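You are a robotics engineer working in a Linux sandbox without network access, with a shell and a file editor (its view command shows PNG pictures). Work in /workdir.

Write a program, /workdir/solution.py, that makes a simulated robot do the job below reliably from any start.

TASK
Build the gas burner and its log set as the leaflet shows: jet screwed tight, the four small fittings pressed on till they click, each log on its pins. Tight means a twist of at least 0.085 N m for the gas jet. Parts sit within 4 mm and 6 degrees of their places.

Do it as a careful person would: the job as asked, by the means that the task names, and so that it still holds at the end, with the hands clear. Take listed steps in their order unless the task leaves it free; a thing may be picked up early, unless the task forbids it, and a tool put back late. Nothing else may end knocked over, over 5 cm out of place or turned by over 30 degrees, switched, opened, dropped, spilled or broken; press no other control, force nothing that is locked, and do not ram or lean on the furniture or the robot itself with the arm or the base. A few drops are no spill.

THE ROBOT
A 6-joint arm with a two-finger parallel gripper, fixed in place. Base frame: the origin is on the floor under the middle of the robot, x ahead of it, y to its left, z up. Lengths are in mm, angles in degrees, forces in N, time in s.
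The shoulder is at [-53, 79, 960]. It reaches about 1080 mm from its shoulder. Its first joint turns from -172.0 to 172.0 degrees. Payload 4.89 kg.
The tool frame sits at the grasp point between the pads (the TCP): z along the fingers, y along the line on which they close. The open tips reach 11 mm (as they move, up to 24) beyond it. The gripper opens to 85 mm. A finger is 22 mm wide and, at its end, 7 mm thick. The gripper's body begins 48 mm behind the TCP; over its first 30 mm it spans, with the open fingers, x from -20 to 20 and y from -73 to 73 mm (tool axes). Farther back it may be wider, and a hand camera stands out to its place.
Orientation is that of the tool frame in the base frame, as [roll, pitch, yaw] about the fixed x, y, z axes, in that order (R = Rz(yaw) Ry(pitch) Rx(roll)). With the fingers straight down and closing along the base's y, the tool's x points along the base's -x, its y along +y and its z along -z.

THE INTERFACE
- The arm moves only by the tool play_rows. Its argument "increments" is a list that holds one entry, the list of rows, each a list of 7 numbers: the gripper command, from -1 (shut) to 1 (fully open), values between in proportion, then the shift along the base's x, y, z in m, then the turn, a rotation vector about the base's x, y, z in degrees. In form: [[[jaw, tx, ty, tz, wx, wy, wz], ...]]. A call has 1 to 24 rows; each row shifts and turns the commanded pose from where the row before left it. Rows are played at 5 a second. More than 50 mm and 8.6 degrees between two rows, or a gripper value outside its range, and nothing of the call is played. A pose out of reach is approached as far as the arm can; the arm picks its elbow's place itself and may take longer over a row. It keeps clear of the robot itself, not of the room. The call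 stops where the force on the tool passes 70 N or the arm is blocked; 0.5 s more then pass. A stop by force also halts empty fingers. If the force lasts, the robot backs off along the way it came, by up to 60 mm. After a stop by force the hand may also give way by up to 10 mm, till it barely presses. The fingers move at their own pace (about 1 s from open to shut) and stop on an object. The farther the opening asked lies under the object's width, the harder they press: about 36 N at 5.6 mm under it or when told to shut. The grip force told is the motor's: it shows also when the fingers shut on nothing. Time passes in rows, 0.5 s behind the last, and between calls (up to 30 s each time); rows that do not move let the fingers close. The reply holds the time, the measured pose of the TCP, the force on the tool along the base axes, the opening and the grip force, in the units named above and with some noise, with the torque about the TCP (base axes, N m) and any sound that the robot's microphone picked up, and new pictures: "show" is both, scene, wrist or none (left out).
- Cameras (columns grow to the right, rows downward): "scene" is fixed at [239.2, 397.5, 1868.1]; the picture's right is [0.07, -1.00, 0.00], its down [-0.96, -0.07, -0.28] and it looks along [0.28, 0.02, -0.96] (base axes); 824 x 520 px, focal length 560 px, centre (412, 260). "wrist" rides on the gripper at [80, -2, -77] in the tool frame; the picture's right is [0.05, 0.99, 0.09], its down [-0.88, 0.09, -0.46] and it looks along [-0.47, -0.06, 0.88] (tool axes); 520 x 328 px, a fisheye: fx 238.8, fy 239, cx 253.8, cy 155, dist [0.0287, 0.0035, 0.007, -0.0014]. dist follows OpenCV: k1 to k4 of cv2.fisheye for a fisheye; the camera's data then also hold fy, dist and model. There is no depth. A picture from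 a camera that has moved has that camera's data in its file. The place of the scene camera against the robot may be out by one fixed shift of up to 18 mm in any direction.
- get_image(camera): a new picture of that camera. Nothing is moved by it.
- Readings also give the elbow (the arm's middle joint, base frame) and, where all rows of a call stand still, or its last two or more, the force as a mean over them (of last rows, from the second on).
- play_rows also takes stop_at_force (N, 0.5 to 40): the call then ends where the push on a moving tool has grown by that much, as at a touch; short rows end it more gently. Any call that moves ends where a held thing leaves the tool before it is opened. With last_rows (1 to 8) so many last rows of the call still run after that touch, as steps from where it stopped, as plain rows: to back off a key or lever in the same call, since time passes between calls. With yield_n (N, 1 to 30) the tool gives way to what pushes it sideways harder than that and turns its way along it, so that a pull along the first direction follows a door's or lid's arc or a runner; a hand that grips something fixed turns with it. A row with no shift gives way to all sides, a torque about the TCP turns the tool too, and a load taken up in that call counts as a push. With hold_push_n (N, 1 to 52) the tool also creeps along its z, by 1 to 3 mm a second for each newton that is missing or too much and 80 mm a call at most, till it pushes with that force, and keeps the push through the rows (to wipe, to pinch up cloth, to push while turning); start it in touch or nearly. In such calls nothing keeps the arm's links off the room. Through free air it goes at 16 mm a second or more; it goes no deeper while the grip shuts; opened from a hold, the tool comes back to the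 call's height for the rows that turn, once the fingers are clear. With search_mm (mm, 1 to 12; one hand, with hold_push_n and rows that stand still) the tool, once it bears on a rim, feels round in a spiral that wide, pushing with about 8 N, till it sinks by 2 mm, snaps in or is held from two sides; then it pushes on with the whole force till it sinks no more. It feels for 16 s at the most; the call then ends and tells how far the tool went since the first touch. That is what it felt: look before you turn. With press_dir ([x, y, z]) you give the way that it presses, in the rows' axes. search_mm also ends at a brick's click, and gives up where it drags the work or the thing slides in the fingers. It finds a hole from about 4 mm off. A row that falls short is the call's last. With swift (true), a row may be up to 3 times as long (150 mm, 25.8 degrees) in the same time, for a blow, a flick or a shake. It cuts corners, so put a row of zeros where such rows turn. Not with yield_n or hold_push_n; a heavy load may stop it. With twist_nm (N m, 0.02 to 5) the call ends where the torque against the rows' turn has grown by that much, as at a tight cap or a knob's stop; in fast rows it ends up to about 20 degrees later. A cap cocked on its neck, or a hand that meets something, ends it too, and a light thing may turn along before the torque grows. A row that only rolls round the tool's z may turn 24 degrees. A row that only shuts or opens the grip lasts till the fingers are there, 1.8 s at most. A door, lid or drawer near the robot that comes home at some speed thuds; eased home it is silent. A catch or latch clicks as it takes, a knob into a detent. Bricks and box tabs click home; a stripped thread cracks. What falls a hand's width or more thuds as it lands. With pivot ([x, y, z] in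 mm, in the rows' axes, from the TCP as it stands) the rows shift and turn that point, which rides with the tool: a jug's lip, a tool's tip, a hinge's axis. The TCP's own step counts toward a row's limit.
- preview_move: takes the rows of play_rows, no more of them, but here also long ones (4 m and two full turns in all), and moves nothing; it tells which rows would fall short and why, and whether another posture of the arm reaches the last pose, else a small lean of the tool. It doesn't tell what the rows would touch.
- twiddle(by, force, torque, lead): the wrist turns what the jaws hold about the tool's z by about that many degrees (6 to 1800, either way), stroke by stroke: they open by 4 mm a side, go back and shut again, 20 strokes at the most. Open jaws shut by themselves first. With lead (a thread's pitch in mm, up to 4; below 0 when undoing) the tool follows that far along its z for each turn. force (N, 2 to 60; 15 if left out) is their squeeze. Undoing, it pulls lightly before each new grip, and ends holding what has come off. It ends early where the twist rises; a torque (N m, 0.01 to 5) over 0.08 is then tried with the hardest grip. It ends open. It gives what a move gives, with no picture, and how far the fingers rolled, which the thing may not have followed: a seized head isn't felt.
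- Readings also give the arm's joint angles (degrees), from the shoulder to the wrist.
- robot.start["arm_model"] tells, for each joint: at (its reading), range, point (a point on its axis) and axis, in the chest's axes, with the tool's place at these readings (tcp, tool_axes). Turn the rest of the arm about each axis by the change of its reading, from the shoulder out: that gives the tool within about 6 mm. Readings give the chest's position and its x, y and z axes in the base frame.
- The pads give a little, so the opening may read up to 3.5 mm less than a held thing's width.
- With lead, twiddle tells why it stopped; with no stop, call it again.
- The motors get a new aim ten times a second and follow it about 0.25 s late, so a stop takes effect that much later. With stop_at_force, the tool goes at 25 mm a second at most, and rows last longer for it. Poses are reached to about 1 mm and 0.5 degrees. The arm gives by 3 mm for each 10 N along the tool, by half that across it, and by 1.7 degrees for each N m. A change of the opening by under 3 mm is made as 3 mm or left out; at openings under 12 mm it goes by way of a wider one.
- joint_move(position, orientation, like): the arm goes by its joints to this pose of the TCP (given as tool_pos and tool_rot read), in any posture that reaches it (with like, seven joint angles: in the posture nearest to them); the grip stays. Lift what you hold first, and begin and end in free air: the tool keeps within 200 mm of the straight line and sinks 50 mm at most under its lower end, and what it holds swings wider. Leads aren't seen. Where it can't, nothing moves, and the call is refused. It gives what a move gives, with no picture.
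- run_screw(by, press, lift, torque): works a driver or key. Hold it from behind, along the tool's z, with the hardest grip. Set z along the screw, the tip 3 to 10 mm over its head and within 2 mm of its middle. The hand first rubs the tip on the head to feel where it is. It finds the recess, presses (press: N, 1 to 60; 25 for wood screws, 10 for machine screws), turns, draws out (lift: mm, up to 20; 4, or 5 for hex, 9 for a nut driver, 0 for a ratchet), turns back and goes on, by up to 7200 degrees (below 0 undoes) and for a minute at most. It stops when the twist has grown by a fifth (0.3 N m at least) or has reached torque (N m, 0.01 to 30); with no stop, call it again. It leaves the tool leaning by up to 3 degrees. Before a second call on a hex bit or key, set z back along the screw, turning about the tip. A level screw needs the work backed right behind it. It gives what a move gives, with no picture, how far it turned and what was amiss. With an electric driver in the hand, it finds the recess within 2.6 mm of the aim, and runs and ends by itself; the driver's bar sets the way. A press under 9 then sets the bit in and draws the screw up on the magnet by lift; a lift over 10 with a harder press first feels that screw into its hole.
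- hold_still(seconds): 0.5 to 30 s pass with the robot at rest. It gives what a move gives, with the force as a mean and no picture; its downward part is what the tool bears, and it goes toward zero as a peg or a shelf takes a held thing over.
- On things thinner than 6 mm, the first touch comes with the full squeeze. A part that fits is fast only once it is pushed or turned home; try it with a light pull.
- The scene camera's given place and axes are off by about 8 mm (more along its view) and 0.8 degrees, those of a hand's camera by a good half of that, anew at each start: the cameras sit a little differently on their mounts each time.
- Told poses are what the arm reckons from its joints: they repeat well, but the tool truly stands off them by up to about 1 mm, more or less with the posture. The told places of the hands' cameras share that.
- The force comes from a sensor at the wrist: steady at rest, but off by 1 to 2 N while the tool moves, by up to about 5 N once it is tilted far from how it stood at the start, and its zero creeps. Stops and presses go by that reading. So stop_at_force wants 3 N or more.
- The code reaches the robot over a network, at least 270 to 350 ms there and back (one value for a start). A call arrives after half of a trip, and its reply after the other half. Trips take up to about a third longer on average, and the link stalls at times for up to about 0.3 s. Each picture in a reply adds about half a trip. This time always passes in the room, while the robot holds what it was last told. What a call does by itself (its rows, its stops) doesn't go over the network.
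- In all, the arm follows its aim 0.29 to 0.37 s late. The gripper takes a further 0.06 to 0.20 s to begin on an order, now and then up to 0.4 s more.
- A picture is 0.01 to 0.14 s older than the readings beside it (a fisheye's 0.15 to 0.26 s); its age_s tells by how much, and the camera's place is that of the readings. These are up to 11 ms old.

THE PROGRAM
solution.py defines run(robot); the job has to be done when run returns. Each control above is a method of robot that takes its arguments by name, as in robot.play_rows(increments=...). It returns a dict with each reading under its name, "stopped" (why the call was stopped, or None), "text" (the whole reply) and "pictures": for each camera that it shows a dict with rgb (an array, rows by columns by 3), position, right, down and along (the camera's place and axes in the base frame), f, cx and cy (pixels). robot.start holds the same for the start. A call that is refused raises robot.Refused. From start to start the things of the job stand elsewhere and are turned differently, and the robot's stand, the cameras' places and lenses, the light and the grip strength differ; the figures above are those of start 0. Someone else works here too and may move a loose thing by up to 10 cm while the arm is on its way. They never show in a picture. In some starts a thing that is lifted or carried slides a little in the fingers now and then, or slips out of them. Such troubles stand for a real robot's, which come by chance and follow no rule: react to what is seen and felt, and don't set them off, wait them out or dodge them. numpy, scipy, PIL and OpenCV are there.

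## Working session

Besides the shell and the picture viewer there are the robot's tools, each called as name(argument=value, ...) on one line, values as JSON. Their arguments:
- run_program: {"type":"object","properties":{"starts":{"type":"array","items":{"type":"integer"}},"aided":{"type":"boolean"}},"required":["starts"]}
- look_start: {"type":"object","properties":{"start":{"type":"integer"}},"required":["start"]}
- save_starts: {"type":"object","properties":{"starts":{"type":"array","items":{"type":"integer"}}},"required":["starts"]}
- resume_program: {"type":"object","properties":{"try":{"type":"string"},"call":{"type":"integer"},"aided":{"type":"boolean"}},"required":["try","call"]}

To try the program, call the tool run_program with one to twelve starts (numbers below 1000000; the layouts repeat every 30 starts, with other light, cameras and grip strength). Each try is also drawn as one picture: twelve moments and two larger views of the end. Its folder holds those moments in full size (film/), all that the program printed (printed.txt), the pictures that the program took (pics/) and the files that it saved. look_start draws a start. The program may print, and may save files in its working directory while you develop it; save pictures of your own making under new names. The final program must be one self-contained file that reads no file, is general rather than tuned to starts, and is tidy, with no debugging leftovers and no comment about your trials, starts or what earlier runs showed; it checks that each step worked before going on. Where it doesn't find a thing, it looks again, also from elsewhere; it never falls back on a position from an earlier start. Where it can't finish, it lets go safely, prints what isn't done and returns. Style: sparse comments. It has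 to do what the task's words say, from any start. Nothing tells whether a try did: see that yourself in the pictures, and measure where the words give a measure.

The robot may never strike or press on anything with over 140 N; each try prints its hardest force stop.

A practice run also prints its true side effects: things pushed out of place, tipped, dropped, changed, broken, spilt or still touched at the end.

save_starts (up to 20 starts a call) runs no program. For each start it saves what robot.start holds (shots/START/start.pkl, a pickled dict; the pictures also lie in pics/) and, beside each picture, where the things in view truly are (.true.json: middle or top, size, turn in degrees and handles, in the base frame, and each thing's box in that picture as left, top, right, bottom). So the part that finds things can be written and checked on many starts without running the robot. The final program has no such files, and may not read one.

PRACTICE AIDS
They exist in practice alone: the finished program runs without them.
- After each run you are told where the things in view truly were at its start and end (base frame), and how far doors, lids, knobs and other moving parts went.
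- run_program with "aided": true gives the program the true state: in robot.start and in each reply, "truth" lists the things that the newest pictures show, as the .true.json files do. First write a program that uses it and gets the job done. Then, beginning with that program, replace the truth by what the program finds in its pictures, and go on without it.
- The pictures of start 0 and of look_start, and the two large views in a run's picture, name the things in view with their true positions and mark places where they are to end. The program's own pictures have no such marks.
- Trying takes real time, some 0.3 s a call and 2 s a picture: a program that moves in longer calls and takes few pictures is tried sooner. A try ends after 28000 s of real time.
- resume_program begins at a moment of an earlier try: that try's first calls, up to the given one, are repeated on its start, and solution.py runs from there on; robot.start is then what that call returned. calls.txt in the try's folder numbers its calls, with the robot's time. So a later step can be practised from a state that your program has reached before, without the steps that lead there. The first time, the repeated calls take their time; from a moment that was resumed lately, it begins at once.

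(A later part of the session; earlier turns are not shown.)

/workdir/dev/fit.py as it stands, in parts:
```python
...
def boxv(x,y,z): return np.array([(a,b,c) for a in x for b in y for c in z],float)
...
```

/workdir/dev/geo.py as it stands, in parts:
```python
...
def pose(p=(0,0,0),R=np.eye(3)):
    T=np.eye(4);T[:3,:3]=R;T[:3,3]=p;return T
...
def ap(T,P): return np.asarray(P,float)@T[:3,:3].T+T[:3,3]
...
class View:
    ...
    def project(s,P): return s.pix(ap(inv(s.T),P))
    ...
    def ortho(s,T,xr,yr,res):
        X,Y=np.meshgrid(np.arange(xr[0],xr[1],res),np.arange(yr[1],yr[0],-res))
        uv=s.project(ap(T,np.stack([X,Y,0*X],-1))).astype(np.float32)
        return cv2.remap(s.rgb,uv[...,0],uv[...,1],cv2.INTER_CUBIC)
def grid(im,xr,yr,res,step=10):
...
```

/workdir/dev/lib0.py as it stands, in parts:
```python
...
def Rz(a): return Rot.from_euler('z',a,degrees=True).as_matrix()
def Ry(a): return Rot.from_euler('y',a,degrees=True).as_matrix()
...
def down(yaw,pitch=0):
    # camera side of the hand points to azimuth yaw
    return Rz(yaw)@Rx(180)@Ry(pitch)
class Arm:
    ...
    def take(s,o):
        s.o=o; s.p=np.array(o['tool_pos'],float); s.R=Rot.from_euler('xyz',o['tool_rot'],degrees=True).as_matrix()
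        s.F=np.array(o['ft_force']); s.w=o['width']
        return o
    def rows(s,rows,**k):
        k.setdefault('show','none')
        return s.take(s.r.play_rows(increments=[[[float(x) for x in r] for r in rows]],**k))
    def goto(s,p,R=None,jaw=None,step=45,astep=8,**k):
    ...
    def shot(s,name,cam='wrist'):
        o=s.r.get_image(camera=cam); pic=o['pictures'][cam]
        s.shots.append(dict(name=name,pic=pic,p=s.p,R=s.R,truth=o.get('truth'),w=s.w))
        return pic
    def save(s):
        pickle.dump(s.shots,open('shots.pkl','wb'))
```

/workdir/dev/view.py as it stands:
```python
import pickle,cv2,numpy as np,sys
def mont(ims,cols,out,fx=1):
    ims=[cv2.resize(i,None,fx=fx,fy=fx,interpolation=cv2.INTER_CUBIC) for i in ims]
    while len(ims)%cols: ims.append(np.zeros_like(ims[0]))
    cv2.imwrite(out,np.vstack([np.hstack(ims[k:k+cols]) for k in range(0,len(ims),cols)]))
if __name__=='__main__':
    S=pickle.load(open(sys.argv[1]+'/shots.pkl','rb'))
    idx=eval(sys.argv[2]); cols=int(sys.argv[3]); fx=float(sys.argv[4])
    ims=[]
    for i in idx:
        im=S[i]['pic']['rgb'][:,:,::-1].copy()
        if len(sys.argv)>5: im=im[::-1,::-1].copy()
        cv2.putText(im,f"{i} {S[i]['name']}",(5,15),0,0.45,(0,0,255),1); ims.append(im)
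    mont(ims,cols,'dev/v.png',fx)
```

```bash
cd /workdir; head -8 runs/006_start0/printed.txt; cat > dev/t.py <<'E'
from fit import *
from view import mont
S=pickle.load(open('runs/006_start0/shots.pkl','rb'))
_,_,fix=pickle.load(open('dev/pan0.pkl','rb'))
def tip(w): return np.sqrt(57.5**2-(w/2-5.6)**2)-33
def hand(w):
    z=tip(w); o=[]
    for s in(-1,1):
        y=lambda a,b:(s*(w/2+a),s*(w/2+b))
        o+=[(( -11,11),y(0,7.5),(z-37.5,z)),((-11,11),y(0,15),(z-38,z-15)),((-19.5,19.5),y(1,14),(z-52,z-38)),((-14,14),y(1,32),(z-58,z-38))]
    o.append(((-20,20),(-30,30),(-90,-62)))
    return o
ims=[]
for s in S[:6]:
    v=View(s['pic'],fix); T=pose(s['p'],s['R']); im=cv2.resize(np.clip(v.rgb[:,:,::-1]*1.8,0,255).astype(np.uint8),None,fx=2,fy=2,interpolation=cv2.INTER_CUBIC)
    for k,b in enumerate(hand(s['w'])):
        V=boxv(*b)
        for i in range(8):
            for j in range(i):
                if (V[i]!=V[j]).sum()==1:
                    P=V[i]+(V[j]-V[i])*np.linspace(0,1,8)[:,None]
                    cv2.polylines(im,[((v.project(ap(T,P))+.5)*2).astype(np.int32)],False,[(0,255,0),(0,0,255),(255,0,0),(255,255,0)][k%4],1)
    ims.append(im[200:,100:940])
mont(ims,2,'dev/v.png')
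mont([s['pic']['rgb'][:,:,::-1] for s in S[6:]],2,'dev/v1.png',1.1)
E
python3 dev/t.py
```

```text
arr [ 0.8 -0.1 -0.1]
zero [ 0.4 -0.1 -0.2] [180.0, 0.1, -140.0] [-0.2  0.1  0.4]
zero [ 0.4 -0.1 -0.2] [180.0, 0.1, -140.0] [-0.3  0.   0.4]
zero [ 0.4 -0.1 -0.2] [180.0, 0.1, -140.0] [-0.4  0.2  0.5]
zero [ 0.4 -0.1 -0.2] [180.0, 0.1, -140.0] [-0.5  0.2  0.4]
corr [-0.6 -0.2 -0.3] [180.0, 0.1, -140.0]
corr [ 0.4 -0.2 -0.2] [180.0, 0.1, -140.0]
corr [-0.8  0.7  0.8] [179.8, -0.2, -140.0]
```

View /workdir/dev/v.png

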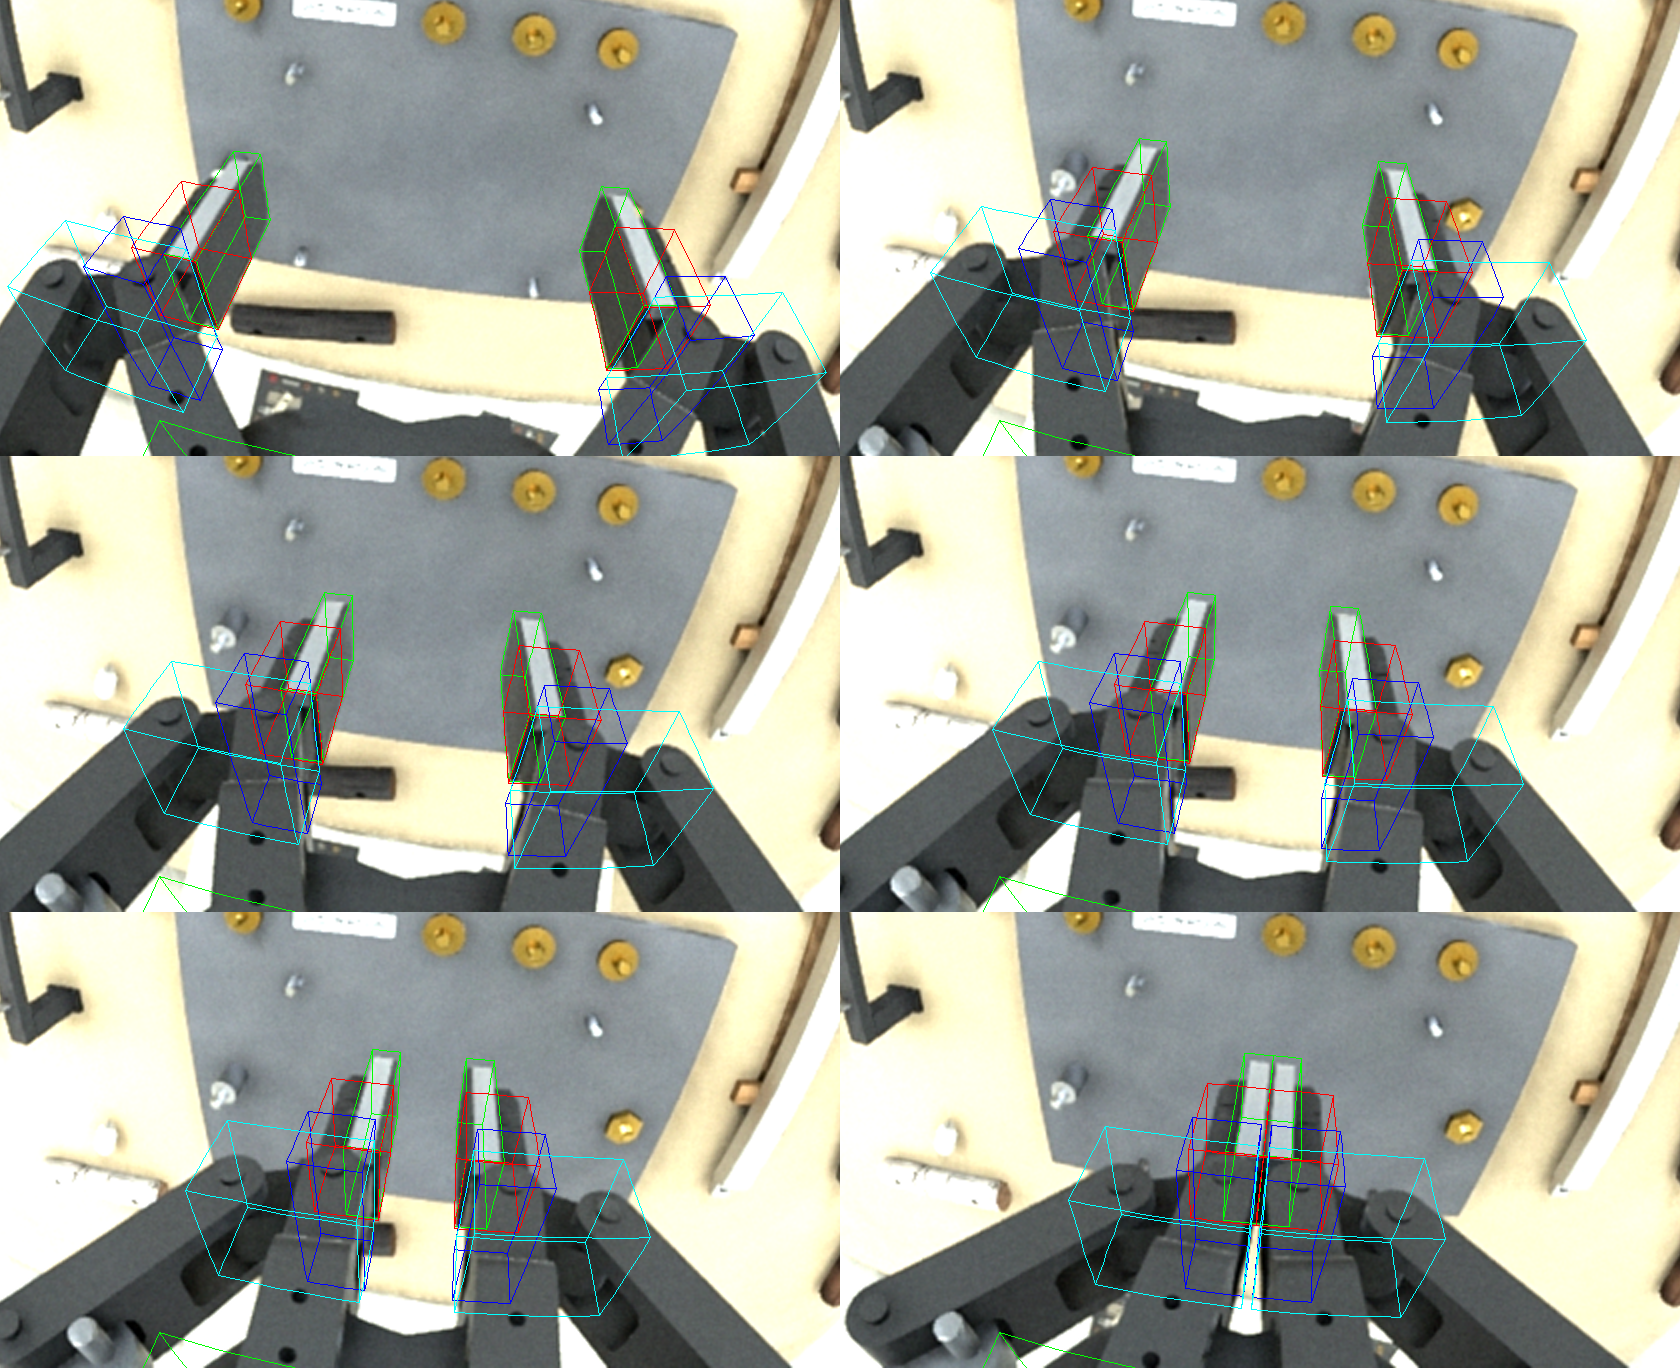

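View /workdir/dev/v1.png

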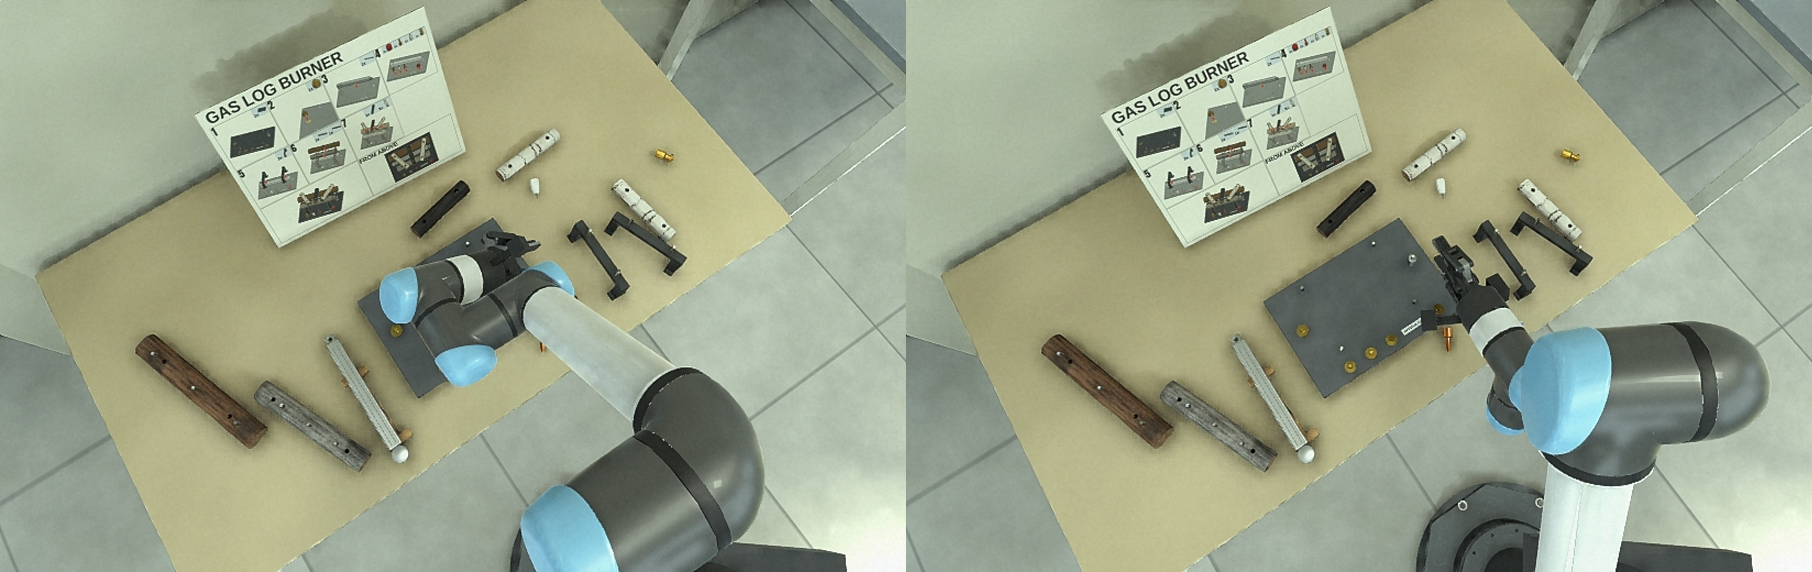

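```bash
cd /workdir; cat > dev/ex3.py <<'E'
def run(robot):
    a=Arm(robot)
    R=down(220,0); p=np.array([480,380,900.])
    a.goto(p,R); a.rows([[1,0,0,0,0,0,0]]); print(a.p)
    f=lambda:' '.join(f'{x:.1f}' for x in [*(a.p-p),*Rot.from_matrix(a.R@R.T).as_rotvec(degrees=True)])
    for sg in(1,-1):
        for i in range(10):
            a.rows([[1,sg*0.0002,sg*0.0002,0,0,0,sg*0.1]]); print('s',sg,i,f())
    for i in range(5):
        a.rows([[1,0,0,0,0,0,0.5]],pivot=[0,25,0]); print('piv',f())
    for i in range(5):
        a.rows([[1,0.0002,0,-0.003,0,0,0]]*2,stop_at_force=5); print('saf',f())
    for i in range(5):
        a.rows([[1,0.0002,0,0.002,0,0,0]]*2,yield_n=5); print('yld',f())
    for i in range(5):
        a.take(robot.joint_move(position=list(p+[0.25*i,0,0]),orientation=[180,0,-140+0.12*i])); a.rows([[1,0,0,0,0,0,0]]); print('jm',f())
E
cat dev/lib0.py dev/ex3.py > solution.py; python3 -c "
import cv2
a=cv2.imread('dev/v1.png'); b=cv2.imread('dev/m2.png'); c=cv2.imread('dev/m1.png')
import numpy as np
r=lambda x: cv2.resize(x,(600,600),interpolation=cv2.INTER_CUBIC)
cv2.imwrite('dev/v.png',np.hstack([r(a[220:380,1400:1560]),r(b[170:330,1450:1610]),r(c[530:680,1150:1300])]))"
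```

```text
(no output)
```

run_program(starts=[0])

```text
start 0: the program ran to its end; ended at 61 s after 47 calls; force stops 0; side effects: none; picture: runs/007_start0/film.png
truly, at the start (base frame, mm): burner bar middle [358.0, 583.0, 753.0], turned 38.0 degrees; grate bar middle [644.0, 172.0, 777.0], turned -55.0 degrees; grate bar middle [684.0, 84.0, 777.0], turned 147.0 degrees; oak log middle [347.0, 880.0, 763.0], turned 57.0 degrees; ash log middle [300.0, 670.0, 763.0], turned -119.0 degrees; birch log middle [758.0, 82.0, 750.0], turned -135.0 degrees; charred log middle [733.0, 479.0, 750.0], turned 140.0 degrees; birch log middle [863.0, 312.0, 750.0], turned -46.0 degrees; gas jet middle [510.0, 183.0, 748.0], turned 144.0 degrees; pilot hood middle [882.0, 36.0, 747.0], turned 69.0 degrees; spark electrode middle [790.0, 294.0, 747.0], turned -168.0 degrees; flame sensor middle [486.0, 270.0, 745.0], turned -173.0 degrees; igniter button middle [564.0, 219.0, 749.0], turned -146.0 degrees; wooden rest middle [341.0, 561.0, 742.0], turned -49.0 degrees; burner pan middle [541.0, 431.0, 763.0], turned -52.0 degrees
truly, at the end (base frame, mm): burner bar middle [358.0, 583.0, 753.0], turned 38.0 degrees; grate bar middle [644.0, 172.0, 777.0], turned -55.0 degrees; grate bar middle [684.0, 84.0, 777.0], turned 147.0 degrees; oak log middle [347.0, 880.0, 763.0], turned 57.0 degrees; ash log middle [300.0, 670.0, 763.0], turned -119.0 degrees; birch log middle [758.0, 82.0, 750.0], turned -135.0 degrees; charred log middle [733.0, 479.0, 750.0], turned 140.0 degrees; birch log middle [863.0, 312.0, 750.0], turned -46.0 degrees; gas jet middle [510.0, 183.0, 748.0], turned 144.0 degrees; pilot hood middle [882.0, 36.0,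 747.0], turned 69.0 degrees; spark electrode middle [790.0, 294.0, 747.0], turned -168.0 degrees; flame sensor middle [486.0, 270.0, 745.0], turned -173.0 degrees; igniter button middle [564.0, 219.0, 749.0], turned -146.0 degrees; burner pan middle [541.0, 431.0, 763.0], turned -52.0 degrees; wooden rest middle [341.0, 561.0, 742.0], turned -49.0 degrees; leaflet middle [828.0, 665.0, 871.0], turned -56.0 degrees
[479.8 379.9 899.8]
s 1 0 -0.2 -0.2 -0.2 0.1 -0.1 0.0
s 1 1 0.6 -0.3 -0.3 0.1 -0.1 0.0
s 1 2 0.8 0.9 -0.4 0.1 -0.1 0.0
s 1 3 0.8 0.9 -0.4 0.1 -0.1 0.5
s 1 4 0.8 0.9 -0.4 0.1 -0.1 0.5
s 1 5 0.8 0.9 -0.4 0.1 -0.1 0.5
s 1 6 1.7 0.9 -0.2 0.1 -0.1 0.5
s 1 7 1.6 0.9 -0.2 0.1 -0.1 0.5
s 1 8 1.7 2.0 -0.3 0.1 -0.1 1.0
s 1 9 1.7 1.9 -0.3 0.1 -0.1 1.0
s -1 0 1.7 1.9 -0.3 0.1 -0.1 1.0
s -1 1 1.7 1.9 -0.3 0.1 -0.1 1.0
s -1 2 1.7 1.9 -0.3 0.1 -0.1 1.0
s -1 3 1.8 1.0 -0.3 0.1 -0.1 0.5
s -1 4 0.6 0.9 -0.2 0.1 -0.1 0.5
s -1 5 0.6 0.9 -0.2 0.1 -0.1 0.5
s -1 6 0.6 0.9 -0.2 0.1 -0.1 0.5
s -1 7 0.6 0.9 -0.2 0.1 -0.1 0.5
s -1 8 0.5 -0.3 -0.5 0.1 -0.1 0.0
s -1 9 -0.2 -0.1 -0.2 0.1 -0.1 0.0
piv -0.2 -0.1 -0.3 0.1 -0.1 0.5
piv 0.9 0.0 -0.3 0.1 -0.1 1.0
piv 0.8 0.0 -0.2 0.1 -0.1 1.5
piv 0.8 0.0 -0.3 0.1 -0.1 2.0
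piv 0.8 0.0 -0.2 0.1 -0.1 2.5
saf 1.5 -0.1 -6.5 0.1 -0.1 2.5
saf 1.6 0.0 -11.7 0.1 -0.2 2.5
saf 2.7 0.2 -18.1 0.1 -0.1 2.5
saf 2.6 0.1 -24.0 0.1 -0.1 2.5
saf 2.7 0.0 -29.9 0.1 -0.1 2.5
yld 3.7 0.3 -26.6 0.1 -0.1 2.5
yld 3.8 0.2 -22.0 0.1 -0.1 2.5
yld 4.7 0.2 -17.9 0.1 -0.1 2.5
yld 4.5 0.1 -13.9 0.1 -0.2 2.5
yld 4.5 0.1 -10.5 0.1 -0.1 2.5
jm 0.0 -0.1 0.3 0.1 -0.1 0.0
jm 0.0 -0.1 0.3 0.1 -0.1 0.0
jm 0.0 -0.1 0.3 0.1 -0.1 0.0
jm 1.0 0.0 0.3 0.1 -0.1 0.5
jm 1.0 0.0 0.3 0.1 -0.1 0.5
```

```bash
cd /workdir; cat runs/007*/printed.txt
```

```text
[479.8 379.9 899.8]
s 1 0 -0.2 -0.2 -0.2 0.1 -0.1 0.0
s 1 1 0.6 -0.3 -0.3 0.1 -0.1 0.0
s 1 2 0.8 0.9 -0.4 0.1 -0.1 0.0
s 1 3 0.8 0.9 -0.4 0.1 -0.1 0.5
s 1 4 0.8 0.9 -0.4 0.1 -0.1 0.5
s 1 5 0.8 0.9 -0.4 0.1 -0.1 0.5
s 1 6 1.7 0.9 -0.2 0.1 -0.1 0.5
s 1 7 1.6 0.9 -0.2 0.1 -0.1 0.5
s 1 8 1.7 2.0 -0.3 0.1 -0.1 1.0
s 1 9 1.7 1.9 -0.3 0.1 -0.1 1.0
s -1 0 1.7 1.9 -0.3 0.1 -0.1 1.0
s -1 1 1.7 1.9 -0.3 0.1 -0.1 1.0
s -1 2 1.7 1.9 -0.3 0.1 -0.1 1.0
s -1 3 1.8 1.0 -0.3 0.1 -0.1 0.5
s -1 4 0.6 0.9 -0.2 0.1 -0.1 0.5
s -1 5 0.6 0.9 -0.2 0.1 -0.1 0.5
s -1 6 0.6 0.9 -0.2 0.1 -0.1 0.5
s -1 7 0.6 0.9 -0.2 0.1 -0.1 0.5
s -1 8 0.5 -0.3 -0.5 0.1 -0.1 0.0
s -1 9 -0.2 -0.1 -0.2 0.1 -0.1 0.0
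piv -0.2 -0.1 -0.3 0.1 -0.1 0.5
piv 0.9 0.0 -0.3 0.1 -0.1 1.0
piv 0.8 0.0 -0.2 0.1 -0.1 1.5
piv 0.8 0.0 -0.3 0.1 -0.1 2.0
piv 0.8 0.0 -0.2 0.1 -0.1 2.5
saf 1.5 -0.1 -6.5 0.1 -0.1 2.5
saf 1.6 0.0 -11.7 0.1 -0.2 2.5
saf 2.7 0.2 -18.1 0.1 -0.1 2.5
saf 2.6 0.1 -24.0 0.1 -0.1 2.5
saf 2.7 0.0 -29.9 0.1 -0.1 2.5
yld 3.7 0.3 -26.6 0.1 -0.1 2.5
yld 3.8 0.2 -22.0 0.1 -0.1 2.5
yld 4.7 0.2 -17.9 0.1 -0.1 2.5
yld 4.5 0.1 -13.9 0.1 -0.2 2.5
yld 4.5 0.1 -10.5 0.1 -0.1 2.5
jm 0.0 -0.1 0.3 0.1 -0.1 0.0
jm 0.0 -0.1 0.3 0.1 -0.1 0.0
jm 0.0 -0.1 0.3 0.1 -0.1 0.0
jm 1.0 0.0 0.3 0.1 -0.1 0.5
jm 1.0 0.0 0.3 0.1 -0.1 0.5
```

View /workdir/dev/v.png

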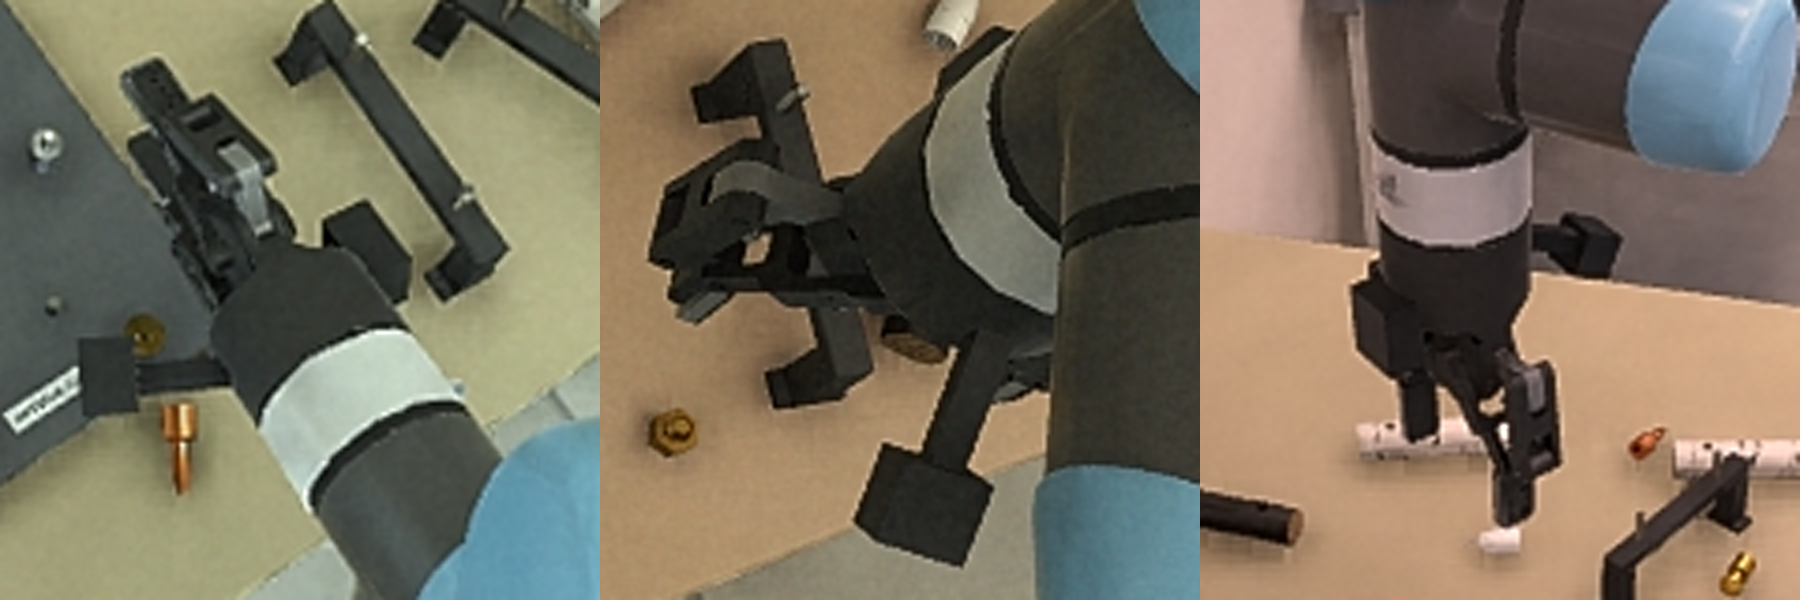

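```bash
cd /workdir; cat > dev/ex3.py <<'E'
def run(robot):
    a=Arm(robot)
    a.goto([480,380,1100],down(220,0))
    for sp in(90,180,270):
        a.goto([480,440,1400],Rz(50)@Ry(-90)@down(sp,0),jaw=-0.5); a.rows([[-0.5,0,0,0,0,0,0]]); a.shot('s','scene'); print(a.p)
    a.save()
E
cat dev/lib0.py dev/ex3.py > solution.py
```

```text
(no output)
```

run_program(starts=[0])

```text
start 0: the program ran to its end; ended at 19 s after 10 calls; force stops 0; side effects: none; picture: runs/008_start0/film.png
truly, at the start (base frame, mm): burner bar middle [358.0, 583.0, 753.0], turned 38.0 degrees; grate bar middle [644.0, 172.0, 777.0], turned -55.0 degrees; grate bar middle [684.0, 84.0, 777.0], turned 147.0 degrees; oak log middle [347.0, 880.0, 763.0], turned 57.0 degrees; ash log middle [300.0, 670.0, 763.0], turned -119.0 degrees; birch log middle [758.0, 82.0, 750.0], turned -135.0 degrees; charred log middle [733.0, 479.0, 750.0], turned 140.0 degrees; birch log middle [863.0, 312.0, 750.0], turned -46.0 degrees; gas jet middle [510.0, 183.0, 748.0], turned 144.0 degrees; pilot hood middle [882.0, 36.0, 747.0], turned 69.0 degrees; spark electrode middle [790.0, 294.0, 747.0], turned -168.0 degrees; flame sensor middle [486.0, 270.0, 745.0], turned -173.0 degrees; igniter button middle [564.0, 219.0, 749.0], turned -146.0 degrees; wooden rest middle [341.0, 561.0, 742.0], turned -49.0 degrees; burner pan middle [541.0, 431.0, 763.0], turned -52.0 degrees
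truly, at the end (base frame, mm): burner bar middle [358.0, 583.0, 753.0], turned 38.0 degrees; grate bar middle [644.0, 172.0, 777.0], turned -55.0 degrees; grate bar middle [684.0, 84.0, 777.0], turned 147.0 degrees; oak log middle [347.0, 880.0, 763.0], turned 57.0 degrees; ash log middle [300.0, 670.0, 763.0], turned -119.0 degrees; birch log middle [758.0, 82.0, 750.0], turned -135.0 degrees; charred log middle [733.0, 479.0, 750.0], turned 140.0 degrees; birch log middle [863.0, 312.0, 750.0], turned -46.0 degrees; pilot hood middle [882.0, 36.0, 747.0], turned 69.0 degrees; spark electrode middle [790.0, 294.0, 747.0], turned -168.0 degrees; flame sensor middle [486.0, 270.0, 745.0], turned -173.0 degrees
[ 479.9  440.3 1399.4]
[ 480.   440.4 1399.4]
[ 480.4  440.3 1399.8]
```

```bash
cd /workdir; cat > dev/t.py <<'E'
from fit import *
from view import mont
import glob
S=pickle.load(open(glob.glob('runs/008*/shots.pkl')[0],'rb'))
ims=[]
for s in S:
    v=View(s['pic']); T=pose(s['p'],s['R'])
    side=abs(T[2,1])>0.7
    M=np.eye(4)
    if side: M[:3,:3]=np.array([[1,0,0],[0,0,1],[0,-1,0]]).T
    else: M[:3,:3]=np.array([[0,1,0],[0,0,1],[1,0,0]]).T
    ims.append(grid(np.clip(v.ortho(T@M,(-130,130),(-320,40),0.4)*1.6,0,255).astype(np.uint8),(-130,130),(-320,40),0.4))
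mont(ims,3,'dev/v.png')
E
python3 dev/t.py
```

```text
(no output)
```

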